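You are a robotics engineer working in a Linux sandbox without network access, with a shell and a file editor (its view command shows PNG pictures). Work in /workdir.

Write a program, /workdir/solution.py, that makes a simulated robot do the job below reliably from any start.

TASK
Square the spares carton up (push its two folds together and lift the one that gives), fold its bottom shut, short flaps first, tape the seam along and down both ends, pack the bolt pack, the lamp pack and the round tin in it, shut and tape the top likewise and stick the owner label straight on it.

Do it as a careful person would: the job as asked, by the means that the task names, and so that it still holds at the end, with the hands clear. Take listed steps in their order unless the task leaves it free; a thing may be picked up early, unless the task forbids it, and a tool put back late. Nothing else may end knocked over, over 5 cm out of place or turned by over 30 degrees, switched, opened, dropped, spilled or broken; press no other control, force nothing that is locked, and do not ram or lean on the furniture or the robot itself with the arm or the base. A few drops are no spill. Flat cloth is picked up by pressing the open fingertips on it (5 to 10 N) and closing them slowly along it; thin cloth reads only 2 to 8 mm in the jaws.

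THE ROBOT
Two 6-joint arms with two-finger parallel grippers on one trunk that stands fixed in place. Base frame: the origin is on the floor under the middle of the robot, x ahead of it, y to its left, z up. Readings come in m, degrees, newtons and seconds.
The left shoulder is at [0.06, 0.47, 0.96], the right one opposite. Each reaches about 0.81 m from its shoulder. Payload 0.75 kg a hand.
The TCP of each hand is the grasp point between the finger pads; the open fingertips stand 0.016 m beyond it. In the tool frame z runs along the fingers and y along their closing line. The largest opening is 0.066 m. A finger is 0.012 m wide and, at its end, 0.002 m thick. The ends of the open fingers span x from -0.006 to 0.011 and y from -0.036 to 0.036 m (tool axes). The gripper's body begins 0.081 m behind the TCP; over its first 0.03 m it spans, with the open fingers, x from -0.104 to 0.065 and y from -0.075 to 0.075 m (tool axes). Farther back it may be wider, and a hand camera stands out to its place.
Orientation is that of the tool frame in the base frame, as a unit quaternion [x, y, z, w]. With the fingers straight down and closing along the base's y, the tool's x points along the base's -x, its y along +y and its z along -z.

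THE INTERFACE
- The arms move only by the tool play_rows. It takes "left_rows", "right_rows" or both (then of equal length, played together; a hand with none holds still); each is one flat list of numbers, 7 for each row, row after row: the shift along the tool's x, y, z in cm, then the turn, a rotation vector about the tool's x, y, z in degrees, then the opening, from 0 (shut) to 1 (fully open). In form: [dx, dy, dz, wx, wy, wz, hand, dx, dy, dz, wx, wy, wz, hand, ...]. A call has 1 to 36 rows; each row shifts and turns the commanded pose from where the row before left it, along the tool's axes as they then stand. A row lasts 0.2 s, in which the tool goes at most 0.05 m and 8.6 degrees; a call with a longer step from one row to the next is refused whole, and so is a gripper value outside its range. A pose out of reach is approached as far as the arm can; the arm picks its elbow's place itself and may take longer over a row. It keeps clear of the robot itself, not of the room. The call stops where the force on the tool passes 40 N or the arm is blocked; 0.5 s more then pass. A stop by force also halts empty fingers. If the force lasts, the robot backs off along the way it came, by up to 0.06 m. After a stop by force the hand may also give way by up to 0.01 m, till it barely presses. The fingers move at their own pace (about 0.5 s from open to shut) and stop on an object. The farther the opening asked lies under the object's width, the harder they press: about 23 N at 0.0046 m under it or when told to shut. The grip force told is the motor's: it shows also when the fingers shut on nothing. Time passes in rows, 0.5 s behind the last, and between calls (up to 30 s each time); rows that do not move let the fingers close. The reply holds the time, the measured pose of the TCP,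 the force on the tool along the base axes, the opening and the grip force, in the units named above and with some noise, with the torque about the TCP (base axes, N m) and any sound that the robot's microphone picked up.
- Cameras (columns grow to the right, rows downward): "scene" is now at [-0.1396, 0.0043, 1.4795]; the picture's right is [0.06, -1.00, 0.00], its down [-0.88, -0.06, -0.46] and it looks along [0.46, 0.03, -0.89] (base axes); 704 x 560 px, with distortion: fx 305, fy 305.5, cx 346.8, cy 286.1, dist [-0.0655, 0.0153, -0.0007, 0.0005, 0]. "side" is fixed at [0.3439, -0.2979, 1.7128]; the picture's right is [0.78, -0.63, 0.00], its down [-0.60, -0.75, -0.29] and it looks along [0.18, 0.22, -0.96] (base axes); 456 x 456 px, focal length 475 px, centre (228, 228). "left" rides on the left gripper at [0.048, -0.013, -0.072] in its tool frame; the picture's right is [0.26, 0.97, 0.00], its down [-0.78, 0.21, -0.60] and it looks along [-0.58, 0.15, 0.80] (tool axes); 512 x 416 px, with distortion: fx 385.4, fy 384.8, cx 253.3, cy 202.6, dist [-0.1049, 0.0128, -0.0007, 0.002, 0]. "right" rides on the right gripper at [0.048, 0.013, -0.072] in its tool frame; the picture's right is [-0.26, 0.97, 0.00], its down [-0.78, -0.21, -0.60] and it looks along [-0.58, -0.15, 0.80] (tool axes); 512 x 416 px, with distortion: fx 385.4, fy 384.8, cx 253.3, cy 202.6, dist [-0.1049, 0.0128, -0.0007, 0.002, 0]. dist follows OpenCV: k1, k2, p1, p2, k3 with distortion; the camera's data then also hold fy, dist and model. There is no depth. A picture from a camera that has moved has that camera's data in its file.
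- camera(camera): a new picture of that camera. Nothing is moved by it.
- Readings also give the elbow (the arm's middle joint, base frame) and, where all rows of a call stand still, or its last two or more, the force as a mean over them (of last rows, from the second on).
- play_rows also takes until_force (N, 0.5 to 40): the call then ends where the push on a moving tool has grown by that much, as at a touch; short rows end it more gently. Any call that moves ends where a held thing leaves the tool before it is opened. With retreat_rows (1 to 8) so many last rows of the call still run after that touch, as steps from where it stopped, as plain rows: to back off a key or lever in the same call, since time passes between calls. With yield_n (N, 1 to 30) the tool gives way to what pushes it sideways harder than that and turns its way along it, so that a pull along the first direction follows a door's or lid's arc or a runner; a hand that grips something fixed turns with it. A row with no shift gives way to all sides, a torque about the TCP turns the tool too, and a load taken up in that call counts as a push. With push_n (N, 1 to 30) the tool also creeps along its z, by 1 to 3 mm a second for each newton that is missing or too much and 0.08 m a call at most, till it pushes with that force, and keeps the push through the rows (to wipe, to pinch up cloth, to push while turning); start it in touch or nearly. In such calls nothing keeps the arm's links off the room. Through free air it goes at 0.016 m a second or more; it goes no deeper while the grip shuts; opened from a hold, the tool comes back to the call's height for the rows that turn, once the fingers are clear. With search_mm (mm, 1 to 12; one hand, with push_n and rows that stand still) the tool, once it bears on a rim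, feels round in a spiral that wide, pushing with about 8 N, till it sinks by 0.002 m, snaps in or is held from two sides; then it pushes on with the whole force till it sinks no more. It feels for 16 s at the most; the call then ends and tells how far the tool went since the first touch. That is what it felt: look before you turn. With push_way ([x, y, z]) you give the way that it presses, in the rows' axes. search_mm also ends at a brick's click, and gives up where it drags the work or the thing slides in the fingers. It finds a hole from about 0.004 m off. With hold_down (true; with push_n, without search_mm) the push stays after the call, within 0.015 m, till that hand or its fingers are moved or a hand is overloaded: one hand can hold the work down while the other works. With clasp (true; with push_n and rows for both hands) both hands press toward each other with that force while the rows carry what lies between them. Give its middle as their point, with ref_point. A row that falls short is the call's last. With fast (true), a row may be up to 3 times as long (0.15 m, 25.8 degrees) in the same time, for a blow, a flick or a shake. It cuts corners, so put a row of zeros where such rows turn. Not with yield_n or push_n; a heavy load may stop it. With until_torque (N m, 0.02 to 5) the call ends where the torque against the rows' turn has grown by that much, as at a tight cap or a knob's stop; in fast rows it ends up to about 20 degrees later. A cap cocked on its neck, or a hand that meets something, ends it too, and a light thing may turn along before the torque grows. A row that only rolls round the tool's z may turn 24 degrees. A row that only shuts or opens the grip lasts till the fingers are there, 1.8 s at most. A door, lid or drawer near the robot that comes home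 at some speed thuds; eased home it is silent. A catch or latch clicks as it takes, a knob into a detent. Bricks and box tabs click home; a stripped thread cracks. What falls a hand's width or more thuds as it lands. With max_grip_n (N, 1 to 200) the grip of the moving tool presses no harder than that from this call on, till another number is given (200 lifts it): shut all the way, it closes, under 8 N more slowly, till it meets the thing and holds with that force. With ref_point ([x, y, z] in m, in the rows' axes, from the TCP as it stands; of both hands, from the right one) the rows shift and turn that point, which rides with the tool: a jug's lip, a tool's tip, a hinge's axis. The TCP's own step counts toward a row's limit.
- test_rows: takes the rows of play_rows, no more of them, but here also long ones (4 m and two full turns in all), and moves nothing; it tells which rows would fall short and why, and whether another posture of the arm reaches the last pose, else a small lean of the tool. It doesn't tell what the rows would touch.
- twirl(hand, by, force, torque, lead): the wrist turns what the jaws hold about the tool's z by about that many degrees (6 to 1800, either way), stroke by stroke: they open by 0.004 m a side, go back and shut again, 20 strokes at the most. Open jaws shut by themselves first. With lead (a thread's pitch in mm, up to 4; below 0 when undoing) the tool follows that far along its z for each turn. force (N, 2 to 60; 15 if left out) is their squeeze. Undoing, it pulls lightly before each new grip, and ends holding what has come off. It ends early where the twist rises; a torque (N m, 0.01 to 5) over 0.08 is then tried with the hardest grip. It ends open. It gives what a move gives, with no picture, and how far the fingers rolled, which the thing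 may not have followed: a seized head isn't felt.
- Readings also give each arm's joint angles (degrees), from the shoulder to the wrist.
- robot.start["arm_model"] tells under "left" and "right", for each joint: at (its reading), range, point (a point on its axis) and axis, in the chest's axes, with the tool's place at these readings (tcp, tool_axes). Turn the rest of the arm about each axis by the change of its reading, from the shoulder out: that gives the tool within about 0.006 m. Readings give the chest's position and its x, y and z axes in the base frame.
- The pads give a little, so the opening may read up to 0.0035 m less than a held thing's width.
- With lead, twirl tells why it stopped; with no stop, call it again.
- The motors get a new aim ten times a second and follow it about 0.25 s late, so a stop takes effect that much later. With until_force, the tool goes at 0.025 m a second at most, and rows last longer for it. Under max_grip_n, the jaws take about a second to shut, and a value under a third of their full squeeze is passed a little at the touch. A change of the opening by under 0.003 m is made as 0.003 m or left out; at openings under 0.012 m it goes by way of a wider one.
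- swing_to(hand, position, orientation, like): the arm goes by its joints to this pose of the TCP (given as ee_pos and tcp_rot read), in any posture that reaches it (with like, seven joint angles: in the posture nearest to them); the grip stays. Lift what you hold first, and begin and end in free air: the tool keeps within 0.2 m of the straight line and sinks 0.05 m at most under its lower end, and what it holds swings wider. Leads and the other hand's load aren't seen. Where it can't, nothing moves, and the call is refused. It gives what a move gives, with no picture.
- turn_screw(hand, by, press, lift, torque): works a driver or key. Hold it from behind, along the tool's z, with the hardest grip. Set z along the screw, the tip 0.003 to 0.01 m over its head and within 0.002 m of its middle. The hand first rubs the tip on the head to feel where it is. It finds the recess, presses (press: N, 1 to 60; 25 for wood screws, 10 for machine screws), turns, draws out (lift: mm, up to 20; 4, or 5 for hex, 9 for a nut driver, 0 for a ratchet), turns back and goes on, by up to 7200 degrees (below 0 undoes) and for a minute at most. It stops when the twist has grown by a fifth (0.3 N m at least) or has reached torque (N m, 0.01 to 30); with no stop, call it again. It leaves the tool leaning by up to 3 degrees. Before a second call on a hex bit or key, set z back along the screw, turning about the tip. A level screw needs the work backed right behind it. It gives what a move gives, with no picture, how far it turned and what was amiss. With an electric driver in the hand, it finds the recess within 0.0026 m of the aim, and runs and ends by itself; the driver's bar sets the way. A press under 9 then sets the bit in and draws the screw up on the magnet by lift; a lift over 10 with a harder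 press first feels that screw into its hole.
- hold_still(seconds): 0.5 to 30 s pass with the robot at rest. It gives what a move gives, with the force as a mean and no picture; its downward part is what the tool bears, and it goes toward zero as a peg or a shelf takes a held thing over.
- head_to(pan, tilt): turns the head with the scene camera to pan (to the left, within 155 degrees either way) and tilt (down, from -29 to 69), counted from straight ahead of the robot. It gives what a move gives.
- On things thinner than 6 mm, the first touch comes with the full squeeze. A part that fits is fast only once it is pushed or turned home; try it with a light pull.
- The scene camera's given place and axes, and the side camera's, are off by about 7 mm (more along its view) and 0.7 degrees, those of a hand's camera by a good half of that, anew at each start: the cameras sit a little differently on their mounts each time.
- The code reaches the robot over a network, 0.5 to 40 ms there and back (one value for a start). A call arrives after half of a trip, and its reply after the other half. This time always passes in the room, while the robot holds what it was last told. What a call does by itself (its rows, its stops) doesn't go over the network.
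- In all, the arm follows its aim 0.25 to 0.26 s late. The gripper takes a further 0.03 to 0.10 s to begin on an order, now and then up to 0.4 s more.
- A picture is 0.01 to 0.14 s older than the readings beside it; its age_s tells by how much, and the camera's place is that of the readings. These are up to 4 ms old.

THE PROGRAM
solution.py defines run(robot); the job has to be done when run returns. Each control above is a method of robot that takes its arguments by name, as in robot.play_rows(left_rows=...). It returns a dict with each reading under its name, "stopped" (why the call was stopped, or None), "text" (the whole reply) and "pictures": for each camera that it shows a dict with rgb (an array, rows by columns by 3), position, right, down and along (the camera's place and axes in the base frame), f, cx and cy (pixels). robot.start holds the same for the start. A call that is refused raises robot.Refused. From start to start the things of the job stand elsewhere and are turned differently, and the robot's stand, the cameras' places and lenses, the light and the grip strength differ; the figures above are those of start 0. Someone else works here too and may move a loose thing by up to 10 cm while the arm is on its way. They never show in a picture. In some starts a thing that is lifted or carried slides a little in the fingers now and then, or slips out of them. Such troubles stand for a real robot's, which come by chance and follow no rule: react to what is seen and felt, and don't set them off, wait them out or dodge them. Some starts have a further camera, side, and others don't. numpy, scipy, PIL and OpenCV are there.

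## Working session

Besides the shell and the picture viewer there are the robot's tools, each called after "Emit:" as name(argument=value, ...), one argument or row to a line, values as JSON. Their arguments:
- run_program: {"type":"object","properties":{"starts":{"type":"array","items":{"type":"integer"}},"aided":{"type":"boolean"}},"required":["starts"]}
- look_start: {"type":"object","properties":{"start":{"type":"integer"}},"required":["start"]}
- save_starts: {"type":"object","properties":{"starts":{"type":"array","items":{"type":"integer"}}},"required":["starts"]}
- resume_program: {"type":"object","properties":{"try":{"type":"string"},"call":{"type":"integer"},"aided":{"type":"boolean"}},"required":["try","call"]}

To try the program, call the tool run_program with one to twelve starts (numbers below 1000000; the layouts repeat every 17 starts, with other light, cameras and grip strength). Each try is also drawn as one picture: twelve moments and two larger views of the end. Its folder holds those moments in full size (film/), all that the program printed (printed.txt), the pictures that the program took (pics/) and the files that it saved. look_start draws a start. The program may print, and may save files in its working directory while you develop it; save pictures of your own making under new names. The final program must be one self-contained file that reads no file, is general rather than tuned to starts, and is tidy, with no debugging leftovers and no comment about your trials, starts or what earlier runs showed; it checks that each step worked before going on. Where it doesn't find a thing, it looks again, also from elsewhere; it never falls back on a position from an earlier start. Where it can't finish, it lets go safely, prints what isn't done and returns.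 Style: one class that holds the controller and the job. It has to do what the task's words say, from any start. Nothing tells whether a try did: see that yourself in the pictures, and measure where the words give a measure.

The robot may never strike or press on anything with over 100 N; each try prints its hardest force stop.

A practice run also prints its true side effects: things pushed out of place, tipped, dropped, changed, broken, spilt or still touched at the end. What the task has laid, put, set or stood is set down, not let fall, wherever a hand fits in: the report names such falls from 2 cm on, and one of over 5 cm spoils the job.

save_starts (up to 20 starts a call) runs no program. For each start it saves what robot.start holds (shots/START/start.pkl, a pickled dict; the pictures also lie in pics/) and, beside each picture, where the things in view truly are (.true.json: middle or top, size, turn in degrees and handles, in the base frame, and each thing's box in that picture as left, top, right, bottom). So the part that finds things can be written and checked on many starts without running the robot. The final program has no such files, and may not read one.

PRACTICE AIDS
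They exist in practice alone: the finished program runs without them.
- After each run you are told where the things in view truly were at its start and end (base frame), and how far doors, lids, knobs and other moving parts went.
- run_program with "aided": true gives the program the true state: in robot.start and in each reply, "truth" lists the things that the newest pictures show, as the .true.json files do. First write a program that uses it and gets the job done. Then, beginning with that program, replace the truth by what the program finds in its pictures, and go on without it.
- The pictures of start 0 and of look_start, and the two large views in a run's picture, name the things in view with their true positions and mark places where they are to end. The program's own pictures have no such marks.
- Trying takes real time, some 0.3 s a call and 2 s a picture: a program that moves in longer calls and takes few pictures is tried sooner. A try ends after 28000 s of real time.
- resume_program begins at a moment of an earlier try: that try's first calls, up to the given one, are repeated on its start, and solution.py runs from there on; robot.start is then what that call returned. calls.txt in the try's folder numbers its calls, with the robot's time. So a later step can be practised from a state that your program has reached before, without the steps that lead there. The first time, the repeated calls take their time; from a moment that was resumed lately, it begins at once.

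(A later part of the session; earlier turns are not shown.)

```bash
cd /workdir && cat mk && cat dev/dog.py && cat dev/dev.py && cat src/a_geom.py
```

```text
#!/bin/bash
cd /workdir; cat dev/dog.py src/[a-y]*.py dev/dev.py "$@" > solution.py; python3 -m py_compile solution.py; grep -n "^ *while " solution.py; true
import faulthandler as _fh, sys as _sys, signal as _sig
_LIMIT = 600
_fh.dump_traceback_later(_LIMIT + 60, exit=True, file=_sys.__stderr__)
def _late(*a):
    raise TimeoutError('watchdog')
_sig.signal(_sig.SIGALRM, _late); _sig.alarm(_LIMIT)

import pickle, time, traceback
np.set_printoptions(precision=4, suppress=True, linewidth=200)
DOWN = frame(-Z, Y)
class Spy:
    def __init__(self, robot, n=0):
        self.r, self.n, self.start, self.Refused = robot, n, robot.start, robot.Refused
        self.truth = robot.start.get('truth', [])
    def __getattr__(self, name):
        f = getattr(self.r, name)
        def g(**k):
            r = f(**k)
            self.n += 1
            self.truth = r.get('truth', self.truth)
            extra = [l for l in r['text'].split('\n') if not l.startswith(('t:', 'left_', 'right_', 'left joints', 'right joints', 'chest', 'head', 'taken', 'stops so far'))]
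            if extra: print(f'   #{self.n}', ' / '.join(extra).replace(' (the readings are from after the stop); the commanded pose is now the measured one', '')[:200])
            return r
        return g

class Dev(Packer):
    def __init__(self, robot, resume=None, call=0):
        Packer.__init__(self, Spy(robot, call))
        self.states = {}
        if resume:
            import glob
            S = pickle.load(open(glob.glob(f'/workdir/runs/{resume}*/states.pkl')[0], 'rb'))
            k = max(n for n in S if n <= call)
            self.__dict__.update(pickle.loads(S[k]))
            self.states = {n: v for n, v in S.items() if n <= k}
    def keep(self):
        self.states[self.robot.n] = pickle.dumps({k: v for k, v in self.__dict__.items() if k not in ('robot', 'reply', 'states') and not k.startswith('_')})
    def play(self, paths, **o):
        r = Packer.play(self, paths, **o)
        self.keep()
        return r
    def move(self, speed=0.15, spin=35.0, options=None, **goals):
        try:
            return Packer.move(self, speed, spin, options, **goals)
        except RuntimeError:
            for h, g in goals.items():
                print('   from', h, self.arm[h].q.round())
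                for w in (g if isinstance(g, list) else [g])[:14]:
                    q = self.solve(h, w.p, w.R); print('   ', w.p, None if q is None else q.round())
            raise
    def look(self, camera):
        v = Packer.look(self, camera)
        v.truth, v.n = self.T(), self.robot.n
        v.tools = {h: self.pose(h) for h in HANDS}
        self._views = getattr(self, '_views', []) + [v]
        return v
    def T(self):
        return {t['name'].replace('spares carton', '').strip(): t for t in self.robot.truth}
    def see(self, tag, cams=(), hands=HANDS):
        for c in cams: self.robot.camera(camera=c) if c == 'side' else self.look(c)
        T = self.T()
        s = f"#{self.robot.n} {tag}"
        for h in hands:
            p, R = self.pose(h)
            s += f" {h[0].upper()}{(p*1000).round().astype(int)}e{((p-self.aim(h)[0])*1000).round().astype(int)}F{np.round(self.force(h)).astype(int)}w{self.width(h)*1000:.0f}"
        if '' in T: s += f" | C{(np.array(T['']['centre'])*1000).astype(int)} y{T[''].get('yaw')} t{T[''].get('tilt')}"
        s += ' ' + ' '.join(''.join(w[0] for w in n.split()[:2]) + f"{t['now']:.0f}" for n, t in sorted(T.items()) if 'now' in t and abs(t['now']) > 1.5)
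        print(' '.join(s.split()).replace('[ ', '['), flush=True)
        self.keep()
        return T

def run(robot):
    b = Dev(robot, *RESUME)
    try:
        main(b)
    except Exception:
        print(''.join(traceback.format_exc().splitlines(True)[-12:]))
    pickle.dump(b.states, open('states.pkl', 'wb'))
    b.keep(); pickle.dump(b.states, open('states.pkl', 'wb'))
    pickle.dump(getattr(b, '_views', []), open('views.pkl', 'wb'))
    if QUIET: print('\n' * 3000)
RESUME = ()
QUIET = False
"""Erects, tapes, packs, closes and labels the spares carton with two arms."""
from types import SimpleNamespace

import cv2
import numpy as np
from scipy.optimize import least_squares
from scipy.spatial.transform import Rotation

X, Y, Z = np.eye(3)
HANDS = ('left', 'right')
TABLE = 0.72

# The arms: geometry, joint limits, servo stiffness (N m / rad) and lag (degrees).
SIDE = {'left': -1.0, 'right': 1.0}
SHOULDER = {'left': np.array([0.06, 0.47, 0.96]), 'right': np.array([0.06, -0.47, 0.96])}
UPPER, FORE, HAND, CRANK = 0.3058, 0.3, 0.1997, 11.23
LIMITS = np.array([[-172, 172], [-101, 69], [14, 175], [-172, 172], [-102, 123], [-172, 172]], float)
STIFFNESS = np.array([65.0, 150.0, 150.0, 80.0, 100.0, 15.0])
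FRICTION = np.array([0.24, 0.10, 0.19, 0.15, 0.12, 0.33])
LOAD_FRICTION = np.array([0.0, 0.095, 0.085, 0.0, 0.0, 0.0])
DROOP = np.array([0.0, 0.16, 0.14, 0.7, 0.4, 0.0])
TIP, JAW = 0.016, 0.066
PARKED = np.array([0.0, -25.0, 115.0, 0.0, 88.0, 0.0])
SURVEY = np.array([[58, -17, 136, -75, 41, -60], [45, -20, 120, -40, 55, -79], [54, 44, 60, -59, 108, -73],
                   [23, 39, 50, 26, 109, -18], [6, 30, 75, 62, 96, 26], [29, 25, 58, 7, 98, 108],
                   [35, 15, 80, 0, 100, 60], [-12, 12, 95, 50, 80, 30], [8, 15, 80, -10, 100, 0]], float)


# ------------------------------------------------------------------ geometry

def unit(v):
    v = np.asarray(v, float)
    return v / np.linalg.norm(v)


def frame(z, y=None, x=None):
    """Axes (as columns) with the given z, and y or x as near as possible to the given one."""
    z = unit(z)
    if y is None:
        y = np.cross(z, x)
    x = unit(np.cross(y, z))
    return np.column_stack([x, np.cross(z, x), z])


def cos(deg):
    return np.cos(np.radians(deg))


def sin(deg):
    return np.sin(np.radians(deg))


def rx(deg):
    c, s = cos(deg), sin(deg)
    return np.array([[1.0, 0, 0], [0, c, -s], [0, s, c]])


def ry(deg):
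    c, s = cos(deg), sin(deg)
    return np.array([[c, 0, s], [0, 1.0, 0], [-s, 0, c]])


def rz(deg):
    c, s = cos(deg), sin(deg)
    return np.array([[c, -s, 0], [s, c, 0], [0, 0, 1.0]])


def turned(vector):
    """The rotation matrix of a rotation vector in degrees."""
    return cv2.Rodrigues(np.radians(np.asarray(vector, float)))[0]


def turn_of(R):
    """The rotation vector, in degrees, of a rotation matrix."""
    return Rotation.from_matrix(R).as_rotvec(degrees=True)


def heading(v):
    return float(np.degrees(np.arctan2(v[1], v[0])))


def wrap(deg, period=360.0):
    return (deg + period / 2) % period - period / 2


def chain(hand, q):
    """The TCP, the tool's axes, and a point and an axis of each joint."""
    s = SIDE[hand]
    R1 = rz(s * q[0])
    elbow = SHOULDER[hand] + UPPER * (R1 @ ry(q[1] + CRANK))[:, 2]
    R3 = R1 @ ry(q[1] + q[2])
    wrist = elbow + FORE * R3[:, 2]
    R5 = R3 @ rz(s * q[3]) @ ry(q[4])
    R = R5 @ rz(s * q[5])
    points = np.array([SHOULDER[hand], SHOULDER[hand], elbow, wrist, wrist, wrist])
    axes = np.array([s * Z, R1[:, 1], R1[:, 1], s * R3[:, 2], R5[:, 1], s * R[:, 2]])
    return wrist + HAND * R[:, 2], R, points, axes


def fk(hand, q):
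    return chain(hand, q)[:2]


def ik(hand, p, R, near=None):
    """Joint angles for a tool pose, or None: the wrist bent down, or as near as can be to `near`."""
    s = SIDE[hand]
    w = np.asarray(p) - HAND * R[:, 2] - SHOULDER[hand]
    c = (w @ w - UPPER ** 2 - FORE ** 2) / (2 * UPPER * FORE)
    if abs(c) > 1:
        return None
    e = np.arccos(c)
    lean = np.arctan2(np.hypot(w[0], w[1]), w[2]) - np.arctan2(FORE * np.sin(e), UPPER + FORE * np.cos(e))
    q1, q2, q3 = heading(w), np.degrees(lean) - CRANK, np.degrees(e) + CRANK
    M = (rz(q1) @ ry(q2 + q3)).T @ R
    q = np.array([s * q1, q2, q3, s * heading(M[:, 2]), np.degrees(np.arccos(np.clip(M[2, 2], -1, 1))),
                  s * heading([-M[2, 0], M[2, 1]])])
    if near is None:
        return q
    flipped = np.array([*q[:3], wrap(q[3] + 180), -q[4], wrap(q[5] + 180)])
    return min(q, flipped, key=lambda a: np.abs(a - near).sum())


def margin(q):
    """How far, in degrees, a posture is from the nearest joint limit."""
    return -99.0 if q is None else float(min((q - LIMITS[:, 0]).min(), (LIMITS[:, 1] - q).min()))


def way(p, R, grip=None, push=(0, 0, 0)):
    """A waypoint: tool pose, opening in m (None keeps it) and the force to push with."""
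    return SimpleNamespace(p=np.asarray(p, float), R=R, grip=grip, push=np.asarray(push, float))


def tip_way(p, R, grip=None, push=(0, 0, 0)):
    """A waypoint given by the place of the fingertips."""
    return way(np.asarray(p, float) - TIP * R[:, 2], R, grip, push)
```

```bash
cd /workdir && cat src/b_camera.py src/d_motion.py src/e_see.py && cat dev/e5.py dev/e6.py
```

```text
# ------------------------------------------------------------------- cameras

def mounted(hand, error=np.zeros(6)):
    """Place and axes of a hand's camera in the tool frame."""
    s = SIDE[hand]
    axes = frame([-0.5772, -0.1531 * s, 0.8021], y=[-0.7752, -0.2062 * s, -0.5972])
    return np.array([0.0485, 0.0128 * s, -0.0725]) + error[:3], turned(error[3:]) @ axes


def looking(hand, eye, target, up):
    """The tool pose whose camera looks from the eye at the target, the picture's bottom toward `up`."""
    c, C = mounted(hand)
    R = frame(np.subtract(target, eye), y=up) @ C.T
    return way(eye - R @ c, R)


def view_of(picture):
    u, _, vt = np.linalg.svd(np.column_stack([picture['right'], picture['down'], picture['along']]))
    K = np.array([[picture['f'], 0, picture['cx']], [0, picture.get('fy', picture['f']), picture['cy']], [0, 0, 1.0]])
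    return SimpleNamespace(rgb=np.ascontiguousarray(picture['rgb']), p=np.array(picture['position'], float), R=u @ vt,
                           K=K, dist=np.array(picture.get('dist', np.zeros(5)), float),
                           free=np.ones(picture['rgb'].shape[:2], np.uint8))


def project(view, points):
    c = (np.asarray(points, float) - view.p) @ view.R
    depth = np.maximum(c[..., 2], 1e-3)
    x, y = c[..., 0] / depth, c[..., 1] / depth
    k1, k2, p1, p2, k3 = view.dist
    r2 = np.minimum(x * x + y * y, 2.5)
    k = 1 + r2 * (k1 + r2 * (k2 + r2 * k3))
    xs, ys = np.clip(x, -2, 2), np.clip(y, -2, 2)
    u = x * k + 2 * p1 * xs * ys + p2 * (r2 + 2 * xs * xs)
    v = y * k + p1 * (r2 + 2 * ys * ys) + 2 * p2 * xs * ys
    return np.stack([u * view.K[0, 0] + view.K[0, 2], v * view.K[1, 1] + view.K[1, 2]], -1)


def rays(view, pixels):
    flat = cv2.undistortPointsIter(np.asarray(pixels, float).reshape(-1, 1, 2), view.K, view.dist, None, None,
                                   (3, 20, 1e-6))[:, 0]
    return np.column_stack([flat, np.ones(len(flat))]) @ view.R.T


def on_level(view, pixels, z):
    d = rays(view, pixels)
    return view.p + d * ((z - view.p[2]) / np.minimum(d[:, 2], -1e-3))[:, None]


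def sample(image, pixels):
    """Bilinear samples of an image, zero outside it."""
    flat = np.clip(np.asarray(pixels, np.float32), -9, 9999).reshape(-1, 2)
    padded = np.resize(flat, (-(-len(flat) // 512), 512, 2))
    values = cv2.remap(image, padded[..., 0], padded[..., 1], cv2.INTER_LINEAR)
    return values.reshape(-1, *image.shape[2:])[:len(flat)].reshape(*np.shape(pixels)[:-1], *image.shape[2:])


def level_grid(x0, x1, y0, y1, z, step):
    return np.stack(np.broadcast_arrays(np.arange(x1, x0, -step)[:, None], np.arange(y1, y0, -step)[None], z), -1)


def finger_points(opening):
    """The corners of both fingers in the tool frame."""
    one = np.array([[x, y, z] for z, xs, ys in ((TIP, (-0.002, 0.009), (0, 0.002)),
                                               (-0.036, (-0.023, 0.026), (0.003, 0.025)),
                                               (-0.055, (-0.028, 0.030), (0.004, 0.027)),
                                               (-0.078, (-0.021, 0.021), (0.006, 0.027)))
                    for x in xs for y in ys]) + [0, opening / 2, 0]
    return one, one * [1, -1, 1]


def block(xs, ys, zs):
    return np.array([[x, y, z] for x in xs for y in ys for z in zs], float)


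HAND_BLOCKS = (block((-0.024, 0.024), (-0.075, 0.075), (-0.102, -0.078)),
               block((0.024, 0.066), (-0.022, 0.022), (-0.097, -0.074)),
               block((-0.106, -0.035), (-0.025, 0.025), (-0.150, -0.098)),
               block((-0.035, 0.028), (-0.035, 0.035), (-0.215, -0.100)))


def peak(a, b, c):
    """Where the parabola through three neighbouring values tops, from the middle one."""
    return 0.5 * (a - c) / np.minimum(a - 2 * b + c, -1e-9)


def outline_mask(view, points, grow=0):
    """The picture of the convex body with these corners."""
    mask = np.zeros(view.free.shape, np.uint8)
    points = np.asarray(points)
    t = np.linspace(0, 1, 9)[:, None, None, None]
    dense = (points[:, None] * t + points[None] * (1 - t)).reshape(-1, 3)
    dense = dense[(dense - view.p) @ view.R[:, 2] > 0.004]
    if len(dense) > 2:
        hull = cv2.convexHull(np.clip(project(view, dense), -5000, 5000).round().astype(np.int32))
        cv2.fillConvexPoly(mask, hull, 1)
        if grow:
            cv2.polylines(mask, [hull], True, 1, 2 * grow)
    return mask


def grain(view, grid, fine, coarse):
    """The table's mottling as seen from above, and where the bare table shows."""
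    pixels = project(view, grid)
    rgb = sample(view.rgb, pixels).astype(np.float32)
    soft = cv2.GaussianBlur(rgb, (0, 0), 2 * fine)
    top = soft.max(2)
    seen = (sample(view.free * 255, pixels) > 250) & (top - soft.min(2) < 0.3 * top + 4)
    seen &= (grid - view.p) @ -Z > 0.4 * np.linalg.norm(grid - view.p, axis=-1)
    if seen.any():
        seen &= top < 1.9 * np.median(top[seen])
    level = np.log(rgb.mean(2) + 8)

    def blur(sigma):
        weight = seen.astype(np.float32)
        return cv2.GaussianBlur(level * weight, (0, 0), sigma) / (cv2.GaussianBlur(weight, (0, 0), sigma) + 1e-3)

    return (blur(fine) - blur(coarse)) * seen, seen.astype(np.uint8)


def table_matches(views):
    """Spots of the table seen in two views: the views' numbers and the rays in each camera's axes."""
    step = 0.0015
    grid = level_grid(0.18, 0.98, -0.7, 0.7, TABLE, step)
    sift, found = cv2.SIFT_create(1200, contrastThreshold=0.02), []
    for view in views:
        texture, seen = grain(view, grid, 0.7, 14)
        keys, codes = sift.detectAndCompute(np.clip(128 + 450 * texture, 0, 255).astype(np.uint8),
                                            cv2.erode(seen, np.ones((9, 9))))
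        at = np.array([key.pt for key in keys]).reshape(-1, 2)
        spots = grid[0, 0] - step * np.column_stack([at[:, 1], at[:, 0], np.zeros(len(at))])
        found.append((spots[:, :2].astype(np.float32), (spots - view.p) @ view.R, codes))
    matcher, matches = cv2.BFMatcher(), []
    for i, (spots_i, rays_i, codes_i) in enumerate(found):
        for j, (spots_j, rays_j, codes_j) in enumerate(found[:i]):
            if min(len(spots_i), len(spots_j)) < 20:
                continue
            near = ((np.abs(spots_i[:, None, 0] - spots_j[None, :, 0]) < 0.11)
                    & (np.abs(spots_i[:, None, 1] - spots_j[None, :, 1]) < 0.11)).astype(np.uint8)
            pairs = np.array([(m[0].queryIdx, m[0].trainIdx) for m in matcher.knnMatch(codes_i, codes_j, 2, mask=near)
                              if len(m) == 2 and m[0].distance < 0.75 * m[1].distance])
            if len(pairs) < 14:
                continue
            H, inliers = cv2.findHomography(spots_i[pairs[:, 0]], spots_j[pairs[:, 1]], cv2.RANSAC, 0.0012)
            if H is not None and inliers.sum() >= 14:
                pairs = pairs[inliers.ravel() > 0]
                matches += [(i, j, rays_i[a], rays_j[b]) for a, b in pairs[::-(-len(pairs) // 40)]]
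    return [np.array(column) for column in zip(*matches)]


class Packer:
    """The controller of both arms, and the job."""

    def __init__(self, robot):
        self.robot = robot
        self.reply = robot.start
        self.head = None
        self.arm = {}
        for hand in HANDS:
            arm = self.arm[hand] = SimpleNamespace(
                offset=np.zeros(6), shift=np.zeros(3), mount=np.zeros(6), slip=np.zeros(6), push=np.zeros(3),
                load=(0.0, np.zeros(3)), grip=self.width(hand), command=self.reading(hand))
            arm.q = self.joints(hand)

    # -------------------------------------------------------------- the arms

    def reading(self, hand):
        return (np.array(self.reply[hand + '_ee_pos']),
                Rotation.from_quat(self.reply[hand + '_tcp_rot']).as_matrix())

    def width(self, hand):
        return float(self.reply[hand + '_gripper_width'])

    def force(self, hand):
        return np.array(self.reply[hand + '_force'])

    def read_joints(self, hand):
        """The joint readings, sharpened by the finer reading of the TCP."""
        q = np.delete(np.array(self.reply[hand + '_joint angles'], float), 2)
        p, _, points, axes = chain(hand, q)
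        J = np.radians(np.cross(axes, p - points).T)
        return q + J.T @ np.linalg.solve(J @ J.T + 4e-6 * np.eye(3), self.reading(hand)[0] - p)

    def joints(self, hand):
        return self.read_joints(hand) + self.arm[hand].offset

    def placed(self, hand, q):
        p, R = fk(hand, q)
        return p + self.arm[hand].shift, R

    def pose(self, hand):
        """Where the tool truly is."""
        return self.placed(hand, self.joints(hand))

    def aim(self, hand):
        """Where the tool was last sent."""
        return self.placed(hand, self.arm[hand].q)

    def solve(self, hand, p, R, near=None):
        return ik(hand, p - self.arm[hand].shift, R, near)

    def lead(self, hand, q, slip, push):
        """How far the command must lead the joints against friction, weight and a wanted push."""
        p, R, points, axes = chain(hand, q)
        mass, centre = self.arm[hand].load

        def torque(at, force):
            return (np.cross(at - points, force) * axes).sum(1)

        own = (torque((points[1] + points[2]) / 2, -7.85 * Z) * [1, 1, 0, 0, 0, 0]
               + torque((points[2] + points[3]) / 2, -7.36 * Z) * [1, 1, 1, 0, 0, 0]
               + torque(points[3] + R @ [-0.015, 0, 0.09], -7.36 * Z))
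        carried = torque(p + R @ centre, -9.81 * mass * Z)
        return (slip * (FRICTION + LOAD_FRICTION * np.abs(own + carried)) - DROOP * own
                + np.degrees((torque(p, push) - carried) / STIFFNESS))

    def play(self, paths, **options):
        """Plays lists of (joints, opening, push), one list a hand. Returns why it stopped, or None."""
        count = max(len(path) for path in paths.values())
        steps = {hand: [] for hand in paths}
        for hand, path in paths.items():
            arm = self.arm[hand]
            before, slip = arm.q, arm.slip
            for q, grip, push in path + path[-1:] * (count - len(path)):
                slip = np.clip(slip + (q - before) / 0.15, -1, 1)
                steps[hand].append((fk(hand, q - arm.offset + self.lead(hand, q, slip, push)), grip))
                before = q
            arm.q, arm.slip, arm.push = before, slip, path[-1][2]
        rows = {hand: [] for hand in paths}
        for k in range(count):
            moves = {}
            for hand in paths:
                (p0, R0), ((p, R), _) = self.arm[hand].command, steps[hand][k]
                moves[hand] = (R0, p - p0, turn_of(R0.T @ R))
                self.arm[hand].command = (p, R)
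            parts = 1 + int(max(max(np.linalg.norm(d) / 0.049, np.linalg.norm(w) / 8.5) for _, d, w in moves.values()))
            for hand, (R0, d, w) in moves.items():
                opening = float(np.clip(steps[hand][k][1] / JAW, 0, 1))
                for i in range(parts):
                    rows[hand].append([*((R0 @ turned(w * i / parts)).T @ d * 100 / parts), *(w / parts), opening])
        total = len(next(iter(rows.values())))
        for part in np.array_split(np.arange(total), -(-total // 36)):
            self.reply = self.robot.play_rows(
                **{hand + '_rows': [float(v) for i in part for v in rows[hand][i]] for hand in paths}, **options)
            for hand in paths:
                self.arm[hand].grip = rows[hand][part[-1]][6] * JAW
            if self.reply['stopped']:
                for hand in paths:
                    self.take_over(hand)
                return self.reply['stopped']
        return None

    def take_over(self, hand):
        """Starts afresh from the measured pose, as the robot does after a stop."""
        arm = self.arm[hand]
        arm.command, arm.q = self.reading(hand), self.joints(hand)
        arm.slip, arm.push = np.zeros(6), np.zeros(3)

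    def plan(self, goals, speed, spin, start=None):
        """Joint paths along straight lines through the waypoints, the hands in step; None if out of reach."""
        state, paths = {}, {hand: [] for hand in goals}
        for hand in goals:
            arm = self.arm[hand]
            q = arm.q if start is None else start[hand]
            state[hand] = (q, way(*self.placed(hand, q), arm.grip, arm.push))
        for k in range(max(len(ways) for ways in goals.values())):
            legs = {}
            for hand, ways in goals.items():
                a, b = state[hand][1], ways[min(k, len(ways) - 1)]
                legs[hand] = (a, b, turn_of(a.R.T @ b.R))
            count = max(1, int(np.ceil(5 * max(max(np.linalg.norm(b.p - a.p) / speed, np.linalg.norm(w) / spin)
                                               for a, b, w in legs.values()) - 1e-6)))
            for hand, (a, b, w) in legs.items():
                q, grip = state[hand][0], a.grip if b.grip is None else b.grip
                for t in np.arange(1, count + 1) / count:
                    before, q = q, self.solve(hand, a.p + t * (b.p - a.p), a.R @ turned(t * w), q)
                    if margin(q) < 0 or np.abs(q - before).max() > 50:
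                        return None
                    paths[hand].append((q, grip, a.push + t * (b.push - a.push)))
                state[hand] = (q, way(b.p, b.R, grip, b.push))
        return paths

    def move(self, speed=0.15, spin=35.0, options=None, **goals):
        """Moves one hand or both through waypoints. Returns why it stopped, or None."""
        goals = {hand: ways if isinstance(ways, list) else [ways] for hand, ways in goals.items()}
        paths = self.plan(goals, speed, spin)
        if paths is None:
            raise RuntimeError('a pose is out of reach of the ' + ' or '.join(goals) + ' arm')
        return self.play(paths, **(options or {}))

    def swing(self, **goals):
        """Moves by the joints to postures, given as (joints, opening)."""
        paths = {}
        for hand, (q, grip) in goals.items():
            q0 = self.arm[hand].q
            poses = [fk(hand, q0 + t * (q - q0)) for t in np.linspace(0, 1, 9)]
            count = 1 + int(8 * max(max(np.linalg.norm(b[0] - a[0]) / 0.04, np.linalg.norm(turn_of(a[1].T @ b[1])) / 8)
                                    for a, b in zip(poses, poses[1:])))
            count = max(count, int(np.abs(q - q0).max() / 12))
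            grip = self.arm[hand].grip if grip is None else grip
            paths[hand] = [(q0 + (q - q0) * k / count, grip, np.zeros(3)) for k in range(1, count + 1)]
        return self.play(paths)

    def trim(self, *hands, gain=0.7):
        """In free air: learns from the miss how the robot's command differs from the one kept here."""
        for hand in hands:
            arm = self.arm[hand]
            (p, R), (p0, R0) = fk(hand, self.read_joints(hand)), fk(hand, arm.q - arm.offset)
            arm.command = (arm.command[0] + gain * (p - p0), turned(gain * turn_of(R @ R0.T)) @ arm.command[1])

    def settle(self, *hands, within=0.0012, tries=3):
        """In free air: corrects the hands until they are where they were sent."""
        for _ in range(tries):
            paths = {}
            for hand in hands:
                arm = self.arm[hand]
                if np.linalg.norm(self.pose(hand)[0] - self.aim(hand)[0]) > within:
                    self.trim(hand)
                    paths[hand] = [(arm.q, arm.grip, arm.push)]
                    arm.q = self.joints(hand)
            if not paths:
                return
            self.play(paths)

    def jaws(self, force=None, **openings):
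        """Opens or shuts the jaws where they are."""
        options = {} if force is None else {'max_grip_n': force}
        return self.play({hand: [(self.arm[hand].q, grip, self.arm[hand].push)] * 2
                          for hand, grip in openings.items()}, **options)

    def shifted(self, hand, by, grip=None):
        p, R = self.aim(hand)
        return way(p + by, R, grip)

    # ----------------------------------------------------------- calibration

    def look(self, camera):
        """A new picture, with the camera's true place and the robot's own parts masked."""
        view = view_of(self.robot.camera(camera=camera)['pictures'][camera])
        view.camera = camera
        if camera == 'scene':
            self.mask_arms(view)
        else:
            view.read, view.opening = self.read_joints(camera), self.width(camera)
            self.place_camera(view)
            self.mask_arms(view)
        return view

    def camera_pose(self, hand, read):
        p, R = self.placed(hand, read + self.arm[hand].offset)
        c, C = mounted(hand, self.arm[hand].mount)
        return p + R @ c, R @ C

    def place_camera(self, view):
        view.p, view.R = self.camera_pose(view.camera, view.read)

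    def arm_parts(self, hand, q, opening):
        """The arm as convex bodies, the fingers first."""
        p, R, points, axes = chain(hand, q)
        p, points = p + self.arm[hand].shift, points + self.arm[hand].shift
        parts = [p + corners @ R.T for corners in (*finger_points(opening), *HAND_BLOCKS)]
        for a, b in ((points[3], points[2]), (points[2], points[1])):
            axes = frame(b - a, y=rz(SIDE[hand] * q[0]) @ Y)
            parts.append(a + block((-0.04, 0.04), (-0.04, 0.04), (-0.03, np.linalg.norm(b - a) + 0.03)) @ axes.T)
        return parts

    def mask_arms(self, view):
        if view.camera == 'scene' and self.head is not None:
            view.p, view.R = self.head
        for hand in HANDS:
            parts = self.arm_parts(hand, self.joints(hand), self.width(hand))
            own = hand == view.camera
            for corners in parts[:2] if own else parts:
                grow = (30 if self.head is None else 9) if own else 2 if view.camera == 'scene' else 6
                view.free &= 1 - outline_mask(view, corners, grow)

    def park(self, *hands):
        self.swing(**{hand: (PARKED, None) for hand in hands})
        self.trim(*hands, gain=0.5)

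    def survey(self):
        """Looks the table over with both hands, and works out where the hands and cameras truly are."""
        self.reply = self.robot.head_to(pan=0, tilt=50)
        self.park(*HANDS)
        scene, views = self.look('scene'), []
        for q in SURVEY:
            self.swing(left=(q, JAW), right=(q, JAW))
            self.trim(*HANDS, gain=0.3)
            views += [self.look(hand) for hand in HANDS]
        self.park(*HANDS)
        self.calibrate_arms(views)
        self.calibrate_head(scene, views)
        return scene, views

    def calibrate_arms(self, views):
        first, second, ray1, ray2 = table_matches(views)
        spread = np.tile([1, 0.5, 0.5, 3, 3, 3, 0.005, 0.005, 0.005, 0.3, 0.3, 0.3, 0.001, 0.001, 0.002], 2)
        aims = {hand: self.arm[hand].q - self.arm[hand].offset for hand in HANDS}

        def misfit(x):
            for hand, values in zip(HANDS, np.split(x * spread, 2)):
                self.arm[hand].offset, self.arm[hand].mount, self.arm[hand].shift = np.split(values, [6, 12])
            p, R = (np.array(a) for a in zip(*(self.camera_pose(view.camera, view.read) for view in views)))

            def spot(k, ray):
                d = np.einsum('nij,nj->ni', R[k], ray)
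                return (p[k] + d * ((TABLE - p[k, 2]) / d[:, 2])[:, None])[:, :2]

            return np.concatenate([(spot(first, ray1) - spot(second, ray2)).ravel() / 0.002, x])

        x = np.zeros(len(spread))
        for scale in (10.0, 0.5):
            x = least_squares(misfit, x, loss='soft_l1', f_scale=scale, max_nfev=12).x
        miss = 0.002 * np.median(np.abs(misfit(x)))
        if miss > 0.0015:
            raise RuntimeError('the hand cameras disagree about the table')
        for hand in HANDS:
            self.arm[hand].q = aims[hand] + self.arm[hand].offset
        for view in views:
            self.place_camera(view)
        return miss, len(first)

    def calibrate_head(self, scene, views):
        """Fits the scene camera to the table as the hand cameras saw it."""
        step, half = 0.002, 22
        grid = level_grid(0.12, 1.05, -0.75, 0.75, TABLE, step)
        textures, seen = (np.sum(a, 0, dtype=np.float32) for a in zip(*(grain(v, grid, 1.4, 10) for v in views)))
        known = textures / np.maximum(seen, 1)
        p, R = scene.p, scene.R
        spread = np.array([0.008, 0.008, 0.008, 0.7, 0.7, 0.7])
        for reach in (22, 3):
            texture, bare = grain(scene, grid, 0.8, 10)
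            spots, pixels = [], []
            edge = half + reach
            for i in range(edge, grid.shape[0] - edge, 18):
                for j in range(edge, grid.shape[1] - edge, 18):
                    patch = np.s_[i - half:i + half + 1, j - half:j + half + 1]
                    if ((seen[patch] > 0) & (bare[patch] > 0)).mean() < 0.85:
                        continue
                    score = cv2.matchTemplate(texture[i - edge:i + edge + 1, j - edge:j + edge + 1], known[patch],
                                              cv2.TM_CCOEFF_NORMED)
                    a, b = np.unravel_index(score.argmax(), score.shape)
                    if score[a, b] > 0.55 and 0 < min(a, b) and max(a, b) < 2 * reach:
                        shift = np.array([a + peak(*score[a - 1:a + 2, b]), b + peak(*score[a, b - 1:b + 2]), reach])
                        spots.append(grid[i, j])
                        pixels.append(project(scene, grid[i, j] - step * (shift - reach)))
            if len(spots) < 20:
                raise RuntimeError('the scene camera does not show enough of the table')
            spots, pixels = np.array(spots), np.array(pixels)

            def misfit(x, keep):
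                scene.p, scene.R = p + (x * spread)[:3], turned((x * spread)[3:]) @ R
                return np.concatenate([(project(scene, spots[keep]) - pixels[keep]).ravel() / 0.3, x])

            x, keep, every = np.zeros(6), np.ones(len(spots), bool), slice(None)
            for limit in (4.0, 1.5, 1.0):
                x = least_squares(misfit, x, loss='soft_l1', f_scale=0.7, args=(keep,), max_nfev=30).x
                miss = np.linalg.norm(misfit(x, every)[:-6].reshape(-1, 2), axis=1)
                keep = miss < max(limit, np.median(miss))
        self.head = (scene.p, scene.R)
        return x * spread, keep.sum(), len(keep), np.median(miss) * 0.3

def lean(h, deg):
    return rx(SIDE[h] * deg) @ frame(-Z, x=[0, -SIDE[h], 0])
RESUME = ('009', 8)
def main(b):
    def tip(h, y, z, deg, push=(0, 0, 0)):
        return tip_way([0.445, y, z + 0.009 * sin(deg)], lean(h, deg), 0.046, push)
    b.see('go', ['scene'])
    b.move(left=tip('left', 0.181, 0.723, 0), right=tip('right', -0.295, 0.76, 5), speed=0.05)
    b.move(left=tip('left', 0.135, 0.723, 0), speed=0.03); b.see('slid')
    y = b.T()['']['centre'][1] if '' in b.T() else 0.008
    b.move(left=[tip('left', y + 0.126, 0.726, 25), tip('left', y + 0.123, 0.72, 25, (0, 0, -2))], right=tip('right', y - 0.30, 0.7225, 8), speed=0.03); b.see('down')
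    b.move(right=tip('right', y - 0.293, 0.7225, 8, (0, 5, 0)), speed=0.02)
    b.see('push')
    for f in (8, 12, 16, 20, 24):
        b.move(left=tip('left', y + 0.123, 0.72, 25, (0, -f * 0.8, -2)), right=[tip('right', y - 0.293, 0.745, 8, (0, f, 1 + f * 0.05))], speed=0.02)
        T = b.see(f'f{f}')
        if T['back wall']['now'] < 174: break
    b.see('end', ['left', 'right'])
def main(b):
    for n in ('calibrate_arms', 'calibrate_head'):
        def f(*a, n=n):
            t = time.time(); print(n, getattr(Packer, n)(*a), round(time.time() - t))
        setattr(Dev, n, f)
    b.survey()
    for h in HANDS: print(b.arm[h].offset.round(2), b.arm[h].mount, b.arm[h].shift)
    b.see('end', ['scene'])
```

```bash
cd /workdir && ls runs runs/011_start4 runs/011_start4/film runs/011_start4/pics | head -120; cat runs/011_start4/printed.txt; cat shots/4/pics/000_scene.true.json | head -c 6000
```

```text
runs:
002_start0
003_start0
003_start1
003_start6
004_start1
005_start1
006_start1
007_start18
008_start1
009_start1
010_start1
011_start1
011_start4

runs/011_start4:
calls.txt
film
film.png
pics
printed.txt
solution.py
states.pkl
views.pkl

runs/011_start4/film:
00_0s.png
01_4s.png
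02_4s.png
03_10s.png
04_17s.png
05_17s.png
06_23s.png
07_23s.png
08_31s.png
09_42s.png
10_42s.png
11_42s.png

runs/011_start4/pics:
000_left.json
000_left.png
000_right.json
000_right.png
000_scene.json
000_scene.png
000_side.json
000_side.png
003_scene.json
003_scene.png
006_left.json
006_left.png
007_right.json
007_right.png
009_left.json
009_left.png
010_right.json
010_right.png
012_left.json
012_left.png
013_right.json
013_right.png
016_left.json
016_left.png
017_right.json
017_right.png
019_left.json
019_left.png
020_right.json
020_right.png
023_left.json
023_left.png
024_right.json
024_right.png
026_left.json
026_left.png
027_right.json
027_right.png
029_left.json
029_left.png
030_right.json
030_right.png
033_left.json
033_left.png
034_right.json
034_right.png
036_scene.json
036_scene.png
calibrate_arms (np.float64(0.0005461596335780139), 1494) 7
calibrate_head (array([ 0.0042, -0.0117,  0.0025, -0.387 , -0.281 , -0.0571]), np.int64(187), 271, np.float64(0.21136946462387332)) 2
[ 0.7  -0.2  -0.04 -1.45  0.04 -0.43] [-0.0002  0.0005  0.0023 -0.0743 -0.1577  0.0028] [-0.0001  0.0018 -0.0022]
[-1.21 -0.05  0.57  3.77 -1.01 -2.22] [ 0.0012  0.0015 -0.0032 -0.2279 -0.1751 -0.0155] [ 0.0001 -0.0018  0.0044]
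#32 end L[293 473 1054]e[-1 -1 -2]F[5 0 4]w66 R[296 -463 1059]e[0 1 0]F[4 2 3]w66 | C[472 27 722] y-96.0 t0
{"time_s": 0.0, "things": [{"name": "spares carton", "centre": [0.472, 0.027, 0.722], "size": [0.24, 0.101, 0.004], "yaw": -96.0, "tilt": 0, "foot_top_z": [0.72, 0.723]}, {"name": "bolt pack", "centre": [0.464, 0.27, 0.737], "size": [0.085, 0.05, 0.035], "yaw": -111.0, "tilt": 0, "foot_top_z": [0.72, 0.755], "box": [207, 307, 250, 340]}, {"name": "spares carton inside", "top": [0.428, 0.032, 0.808], "size": [0.228, 0.158], "yaw": -96.0}, {"name": "lamp pack", "centre": [0.375, -0.337, 0.74], "size": [0.1, 0.046, 0.04], "yaw": -84.0, "tilt": 0, "foot_top_z": [0.72, 0.76], "box": [461, 339, 514, 370]}, {"name": "round tin", "centre": [0.466, 0.425, 0.735], "size": [0.055, 0.055, 0.031], "yaw": -114.0, "tilt": 0, "foot_top_z": [0.72, 0.751], "box": [154, 310, 180, 335]}, {"name": "owner label", "centre": [0.61, 0.249, 0.795], "size": [0.076, 0.114, 0.0], "yaw": -96.0, "tilt": 0, "foot_top_z": [0.794, 0.796], "box": [223, 249, 264, 282]}, {"name": "spares carton left bottom flap", "centre": [0.387, 0.072, 0.729], "handles": [[0.349, 0.048, 0.73]], "moves": "turns", "axis": [-0.11, -0.99, 0.03], "pivot": [0.429, 0.067, 0.729], "now": 0.0, "shut_open": [90.0, 0.0], "box": [270, 335, 346, 372]}, {"name": "spares carton left wall", "centre": [0.476, 0.062, 0.729], "moves": "turns", "axis": [-0.99, 0.11, 0.0], "pivot": [0.467, -0.022, 0.73], "now": 2.0, "shut_open": [90.0, 0.0], "box": [277, 305, 351, 341]}, {"name": "spares carton front bottom flap", "centre": [0.379, 0.037, 0.722], "handles": [[0.349, 0.08, 0.722]], "moves": "turns", "axis": [0.11, 0.99, 0.0], "pivot": [0.422, 0.033, 0.722], "now": 0.0, "shut_open": [90.0, 0.0], "box": [270, 343, 374, 379]}, {"name": "label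 feeder", "centre": [0.635, 0.247, 0.757], "size": [0.12, 0.118, 0.075], "yaw": -96.0, "tilt": 0, "foot_top_z": [0.72, 0.795], "box": [219, 243, 278, 292]}, {"name": "spares carton back bottom flap", "centre": [0.361, -0.132, 0.732], "handles": [[0.322, -0.167, 0.732]], "moves": "turns", "axis": [-0.11, -0.99, 0.0], "pivot": [0.404, -0.136, 0.732], "now": 0.0, "shut_open": [90.0, 0.0], "box": [344, 341, 451, 385]}, {"name": "spares carton right bottom flap", "centre": [0.361, -0.167, 0.725], "handles": [[0.329, -0.136, 0.724]], "moves": "turns", "axis": [0.11, 0.99, -0.03], "pivot": [0.404, -0.172, 0.725], "now": -0.0, "shut_open": [90.0, 0.0]}, {"name": "spares carton left top flap", "centre": [0.565, 0.052, 0.729], "handles": [[0.6, 0.049, 0.729]], "moves": "turns", "axis": [0.11, 0.99, -0.03], "pivot": [0.522, 0.057, 0.729], "now": 0.0, "shut_open": [90.0, 0.0], "box": [286, 281, 352, 310]}, {"name": "spares carton back wall", "centre": [0.454, -0.142, 0.732], "moves": "turns", "axis": [-0.99, 0.11, 0.0], "pivot": [0.441, -0.261, 0.73], "now": 178.0, "shut_open": [90.0, 0.0], "box": [347, 308, 450, 352]}, {"name": "spares carton front top flap", "centre": [0.566, 0.017, 0.722], "handles": [[0.6, 0.013, 0.722]], "moves": "turns", "axis": [-0.11, -0.99, 0.0], "pivot": [0.523, 0.022, 0.722], "now": 0.0, "shut_open": [90.0, 0.0], "box": [350, 295, 355, 310]}, {"name": "spares carton back top flap", "centre": [0.547, -0.152, 0.732], "handles": [[0.582, -0.155, 0.732]], "moves": "turns", "axis": [0.11, 0.99, 0.0], "pivot": [0.504, -0.147, 0.732], "now": 0.0, "shut_open": [90.0, 0.0], "box": [353, 284, 446, 317]}]}
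```

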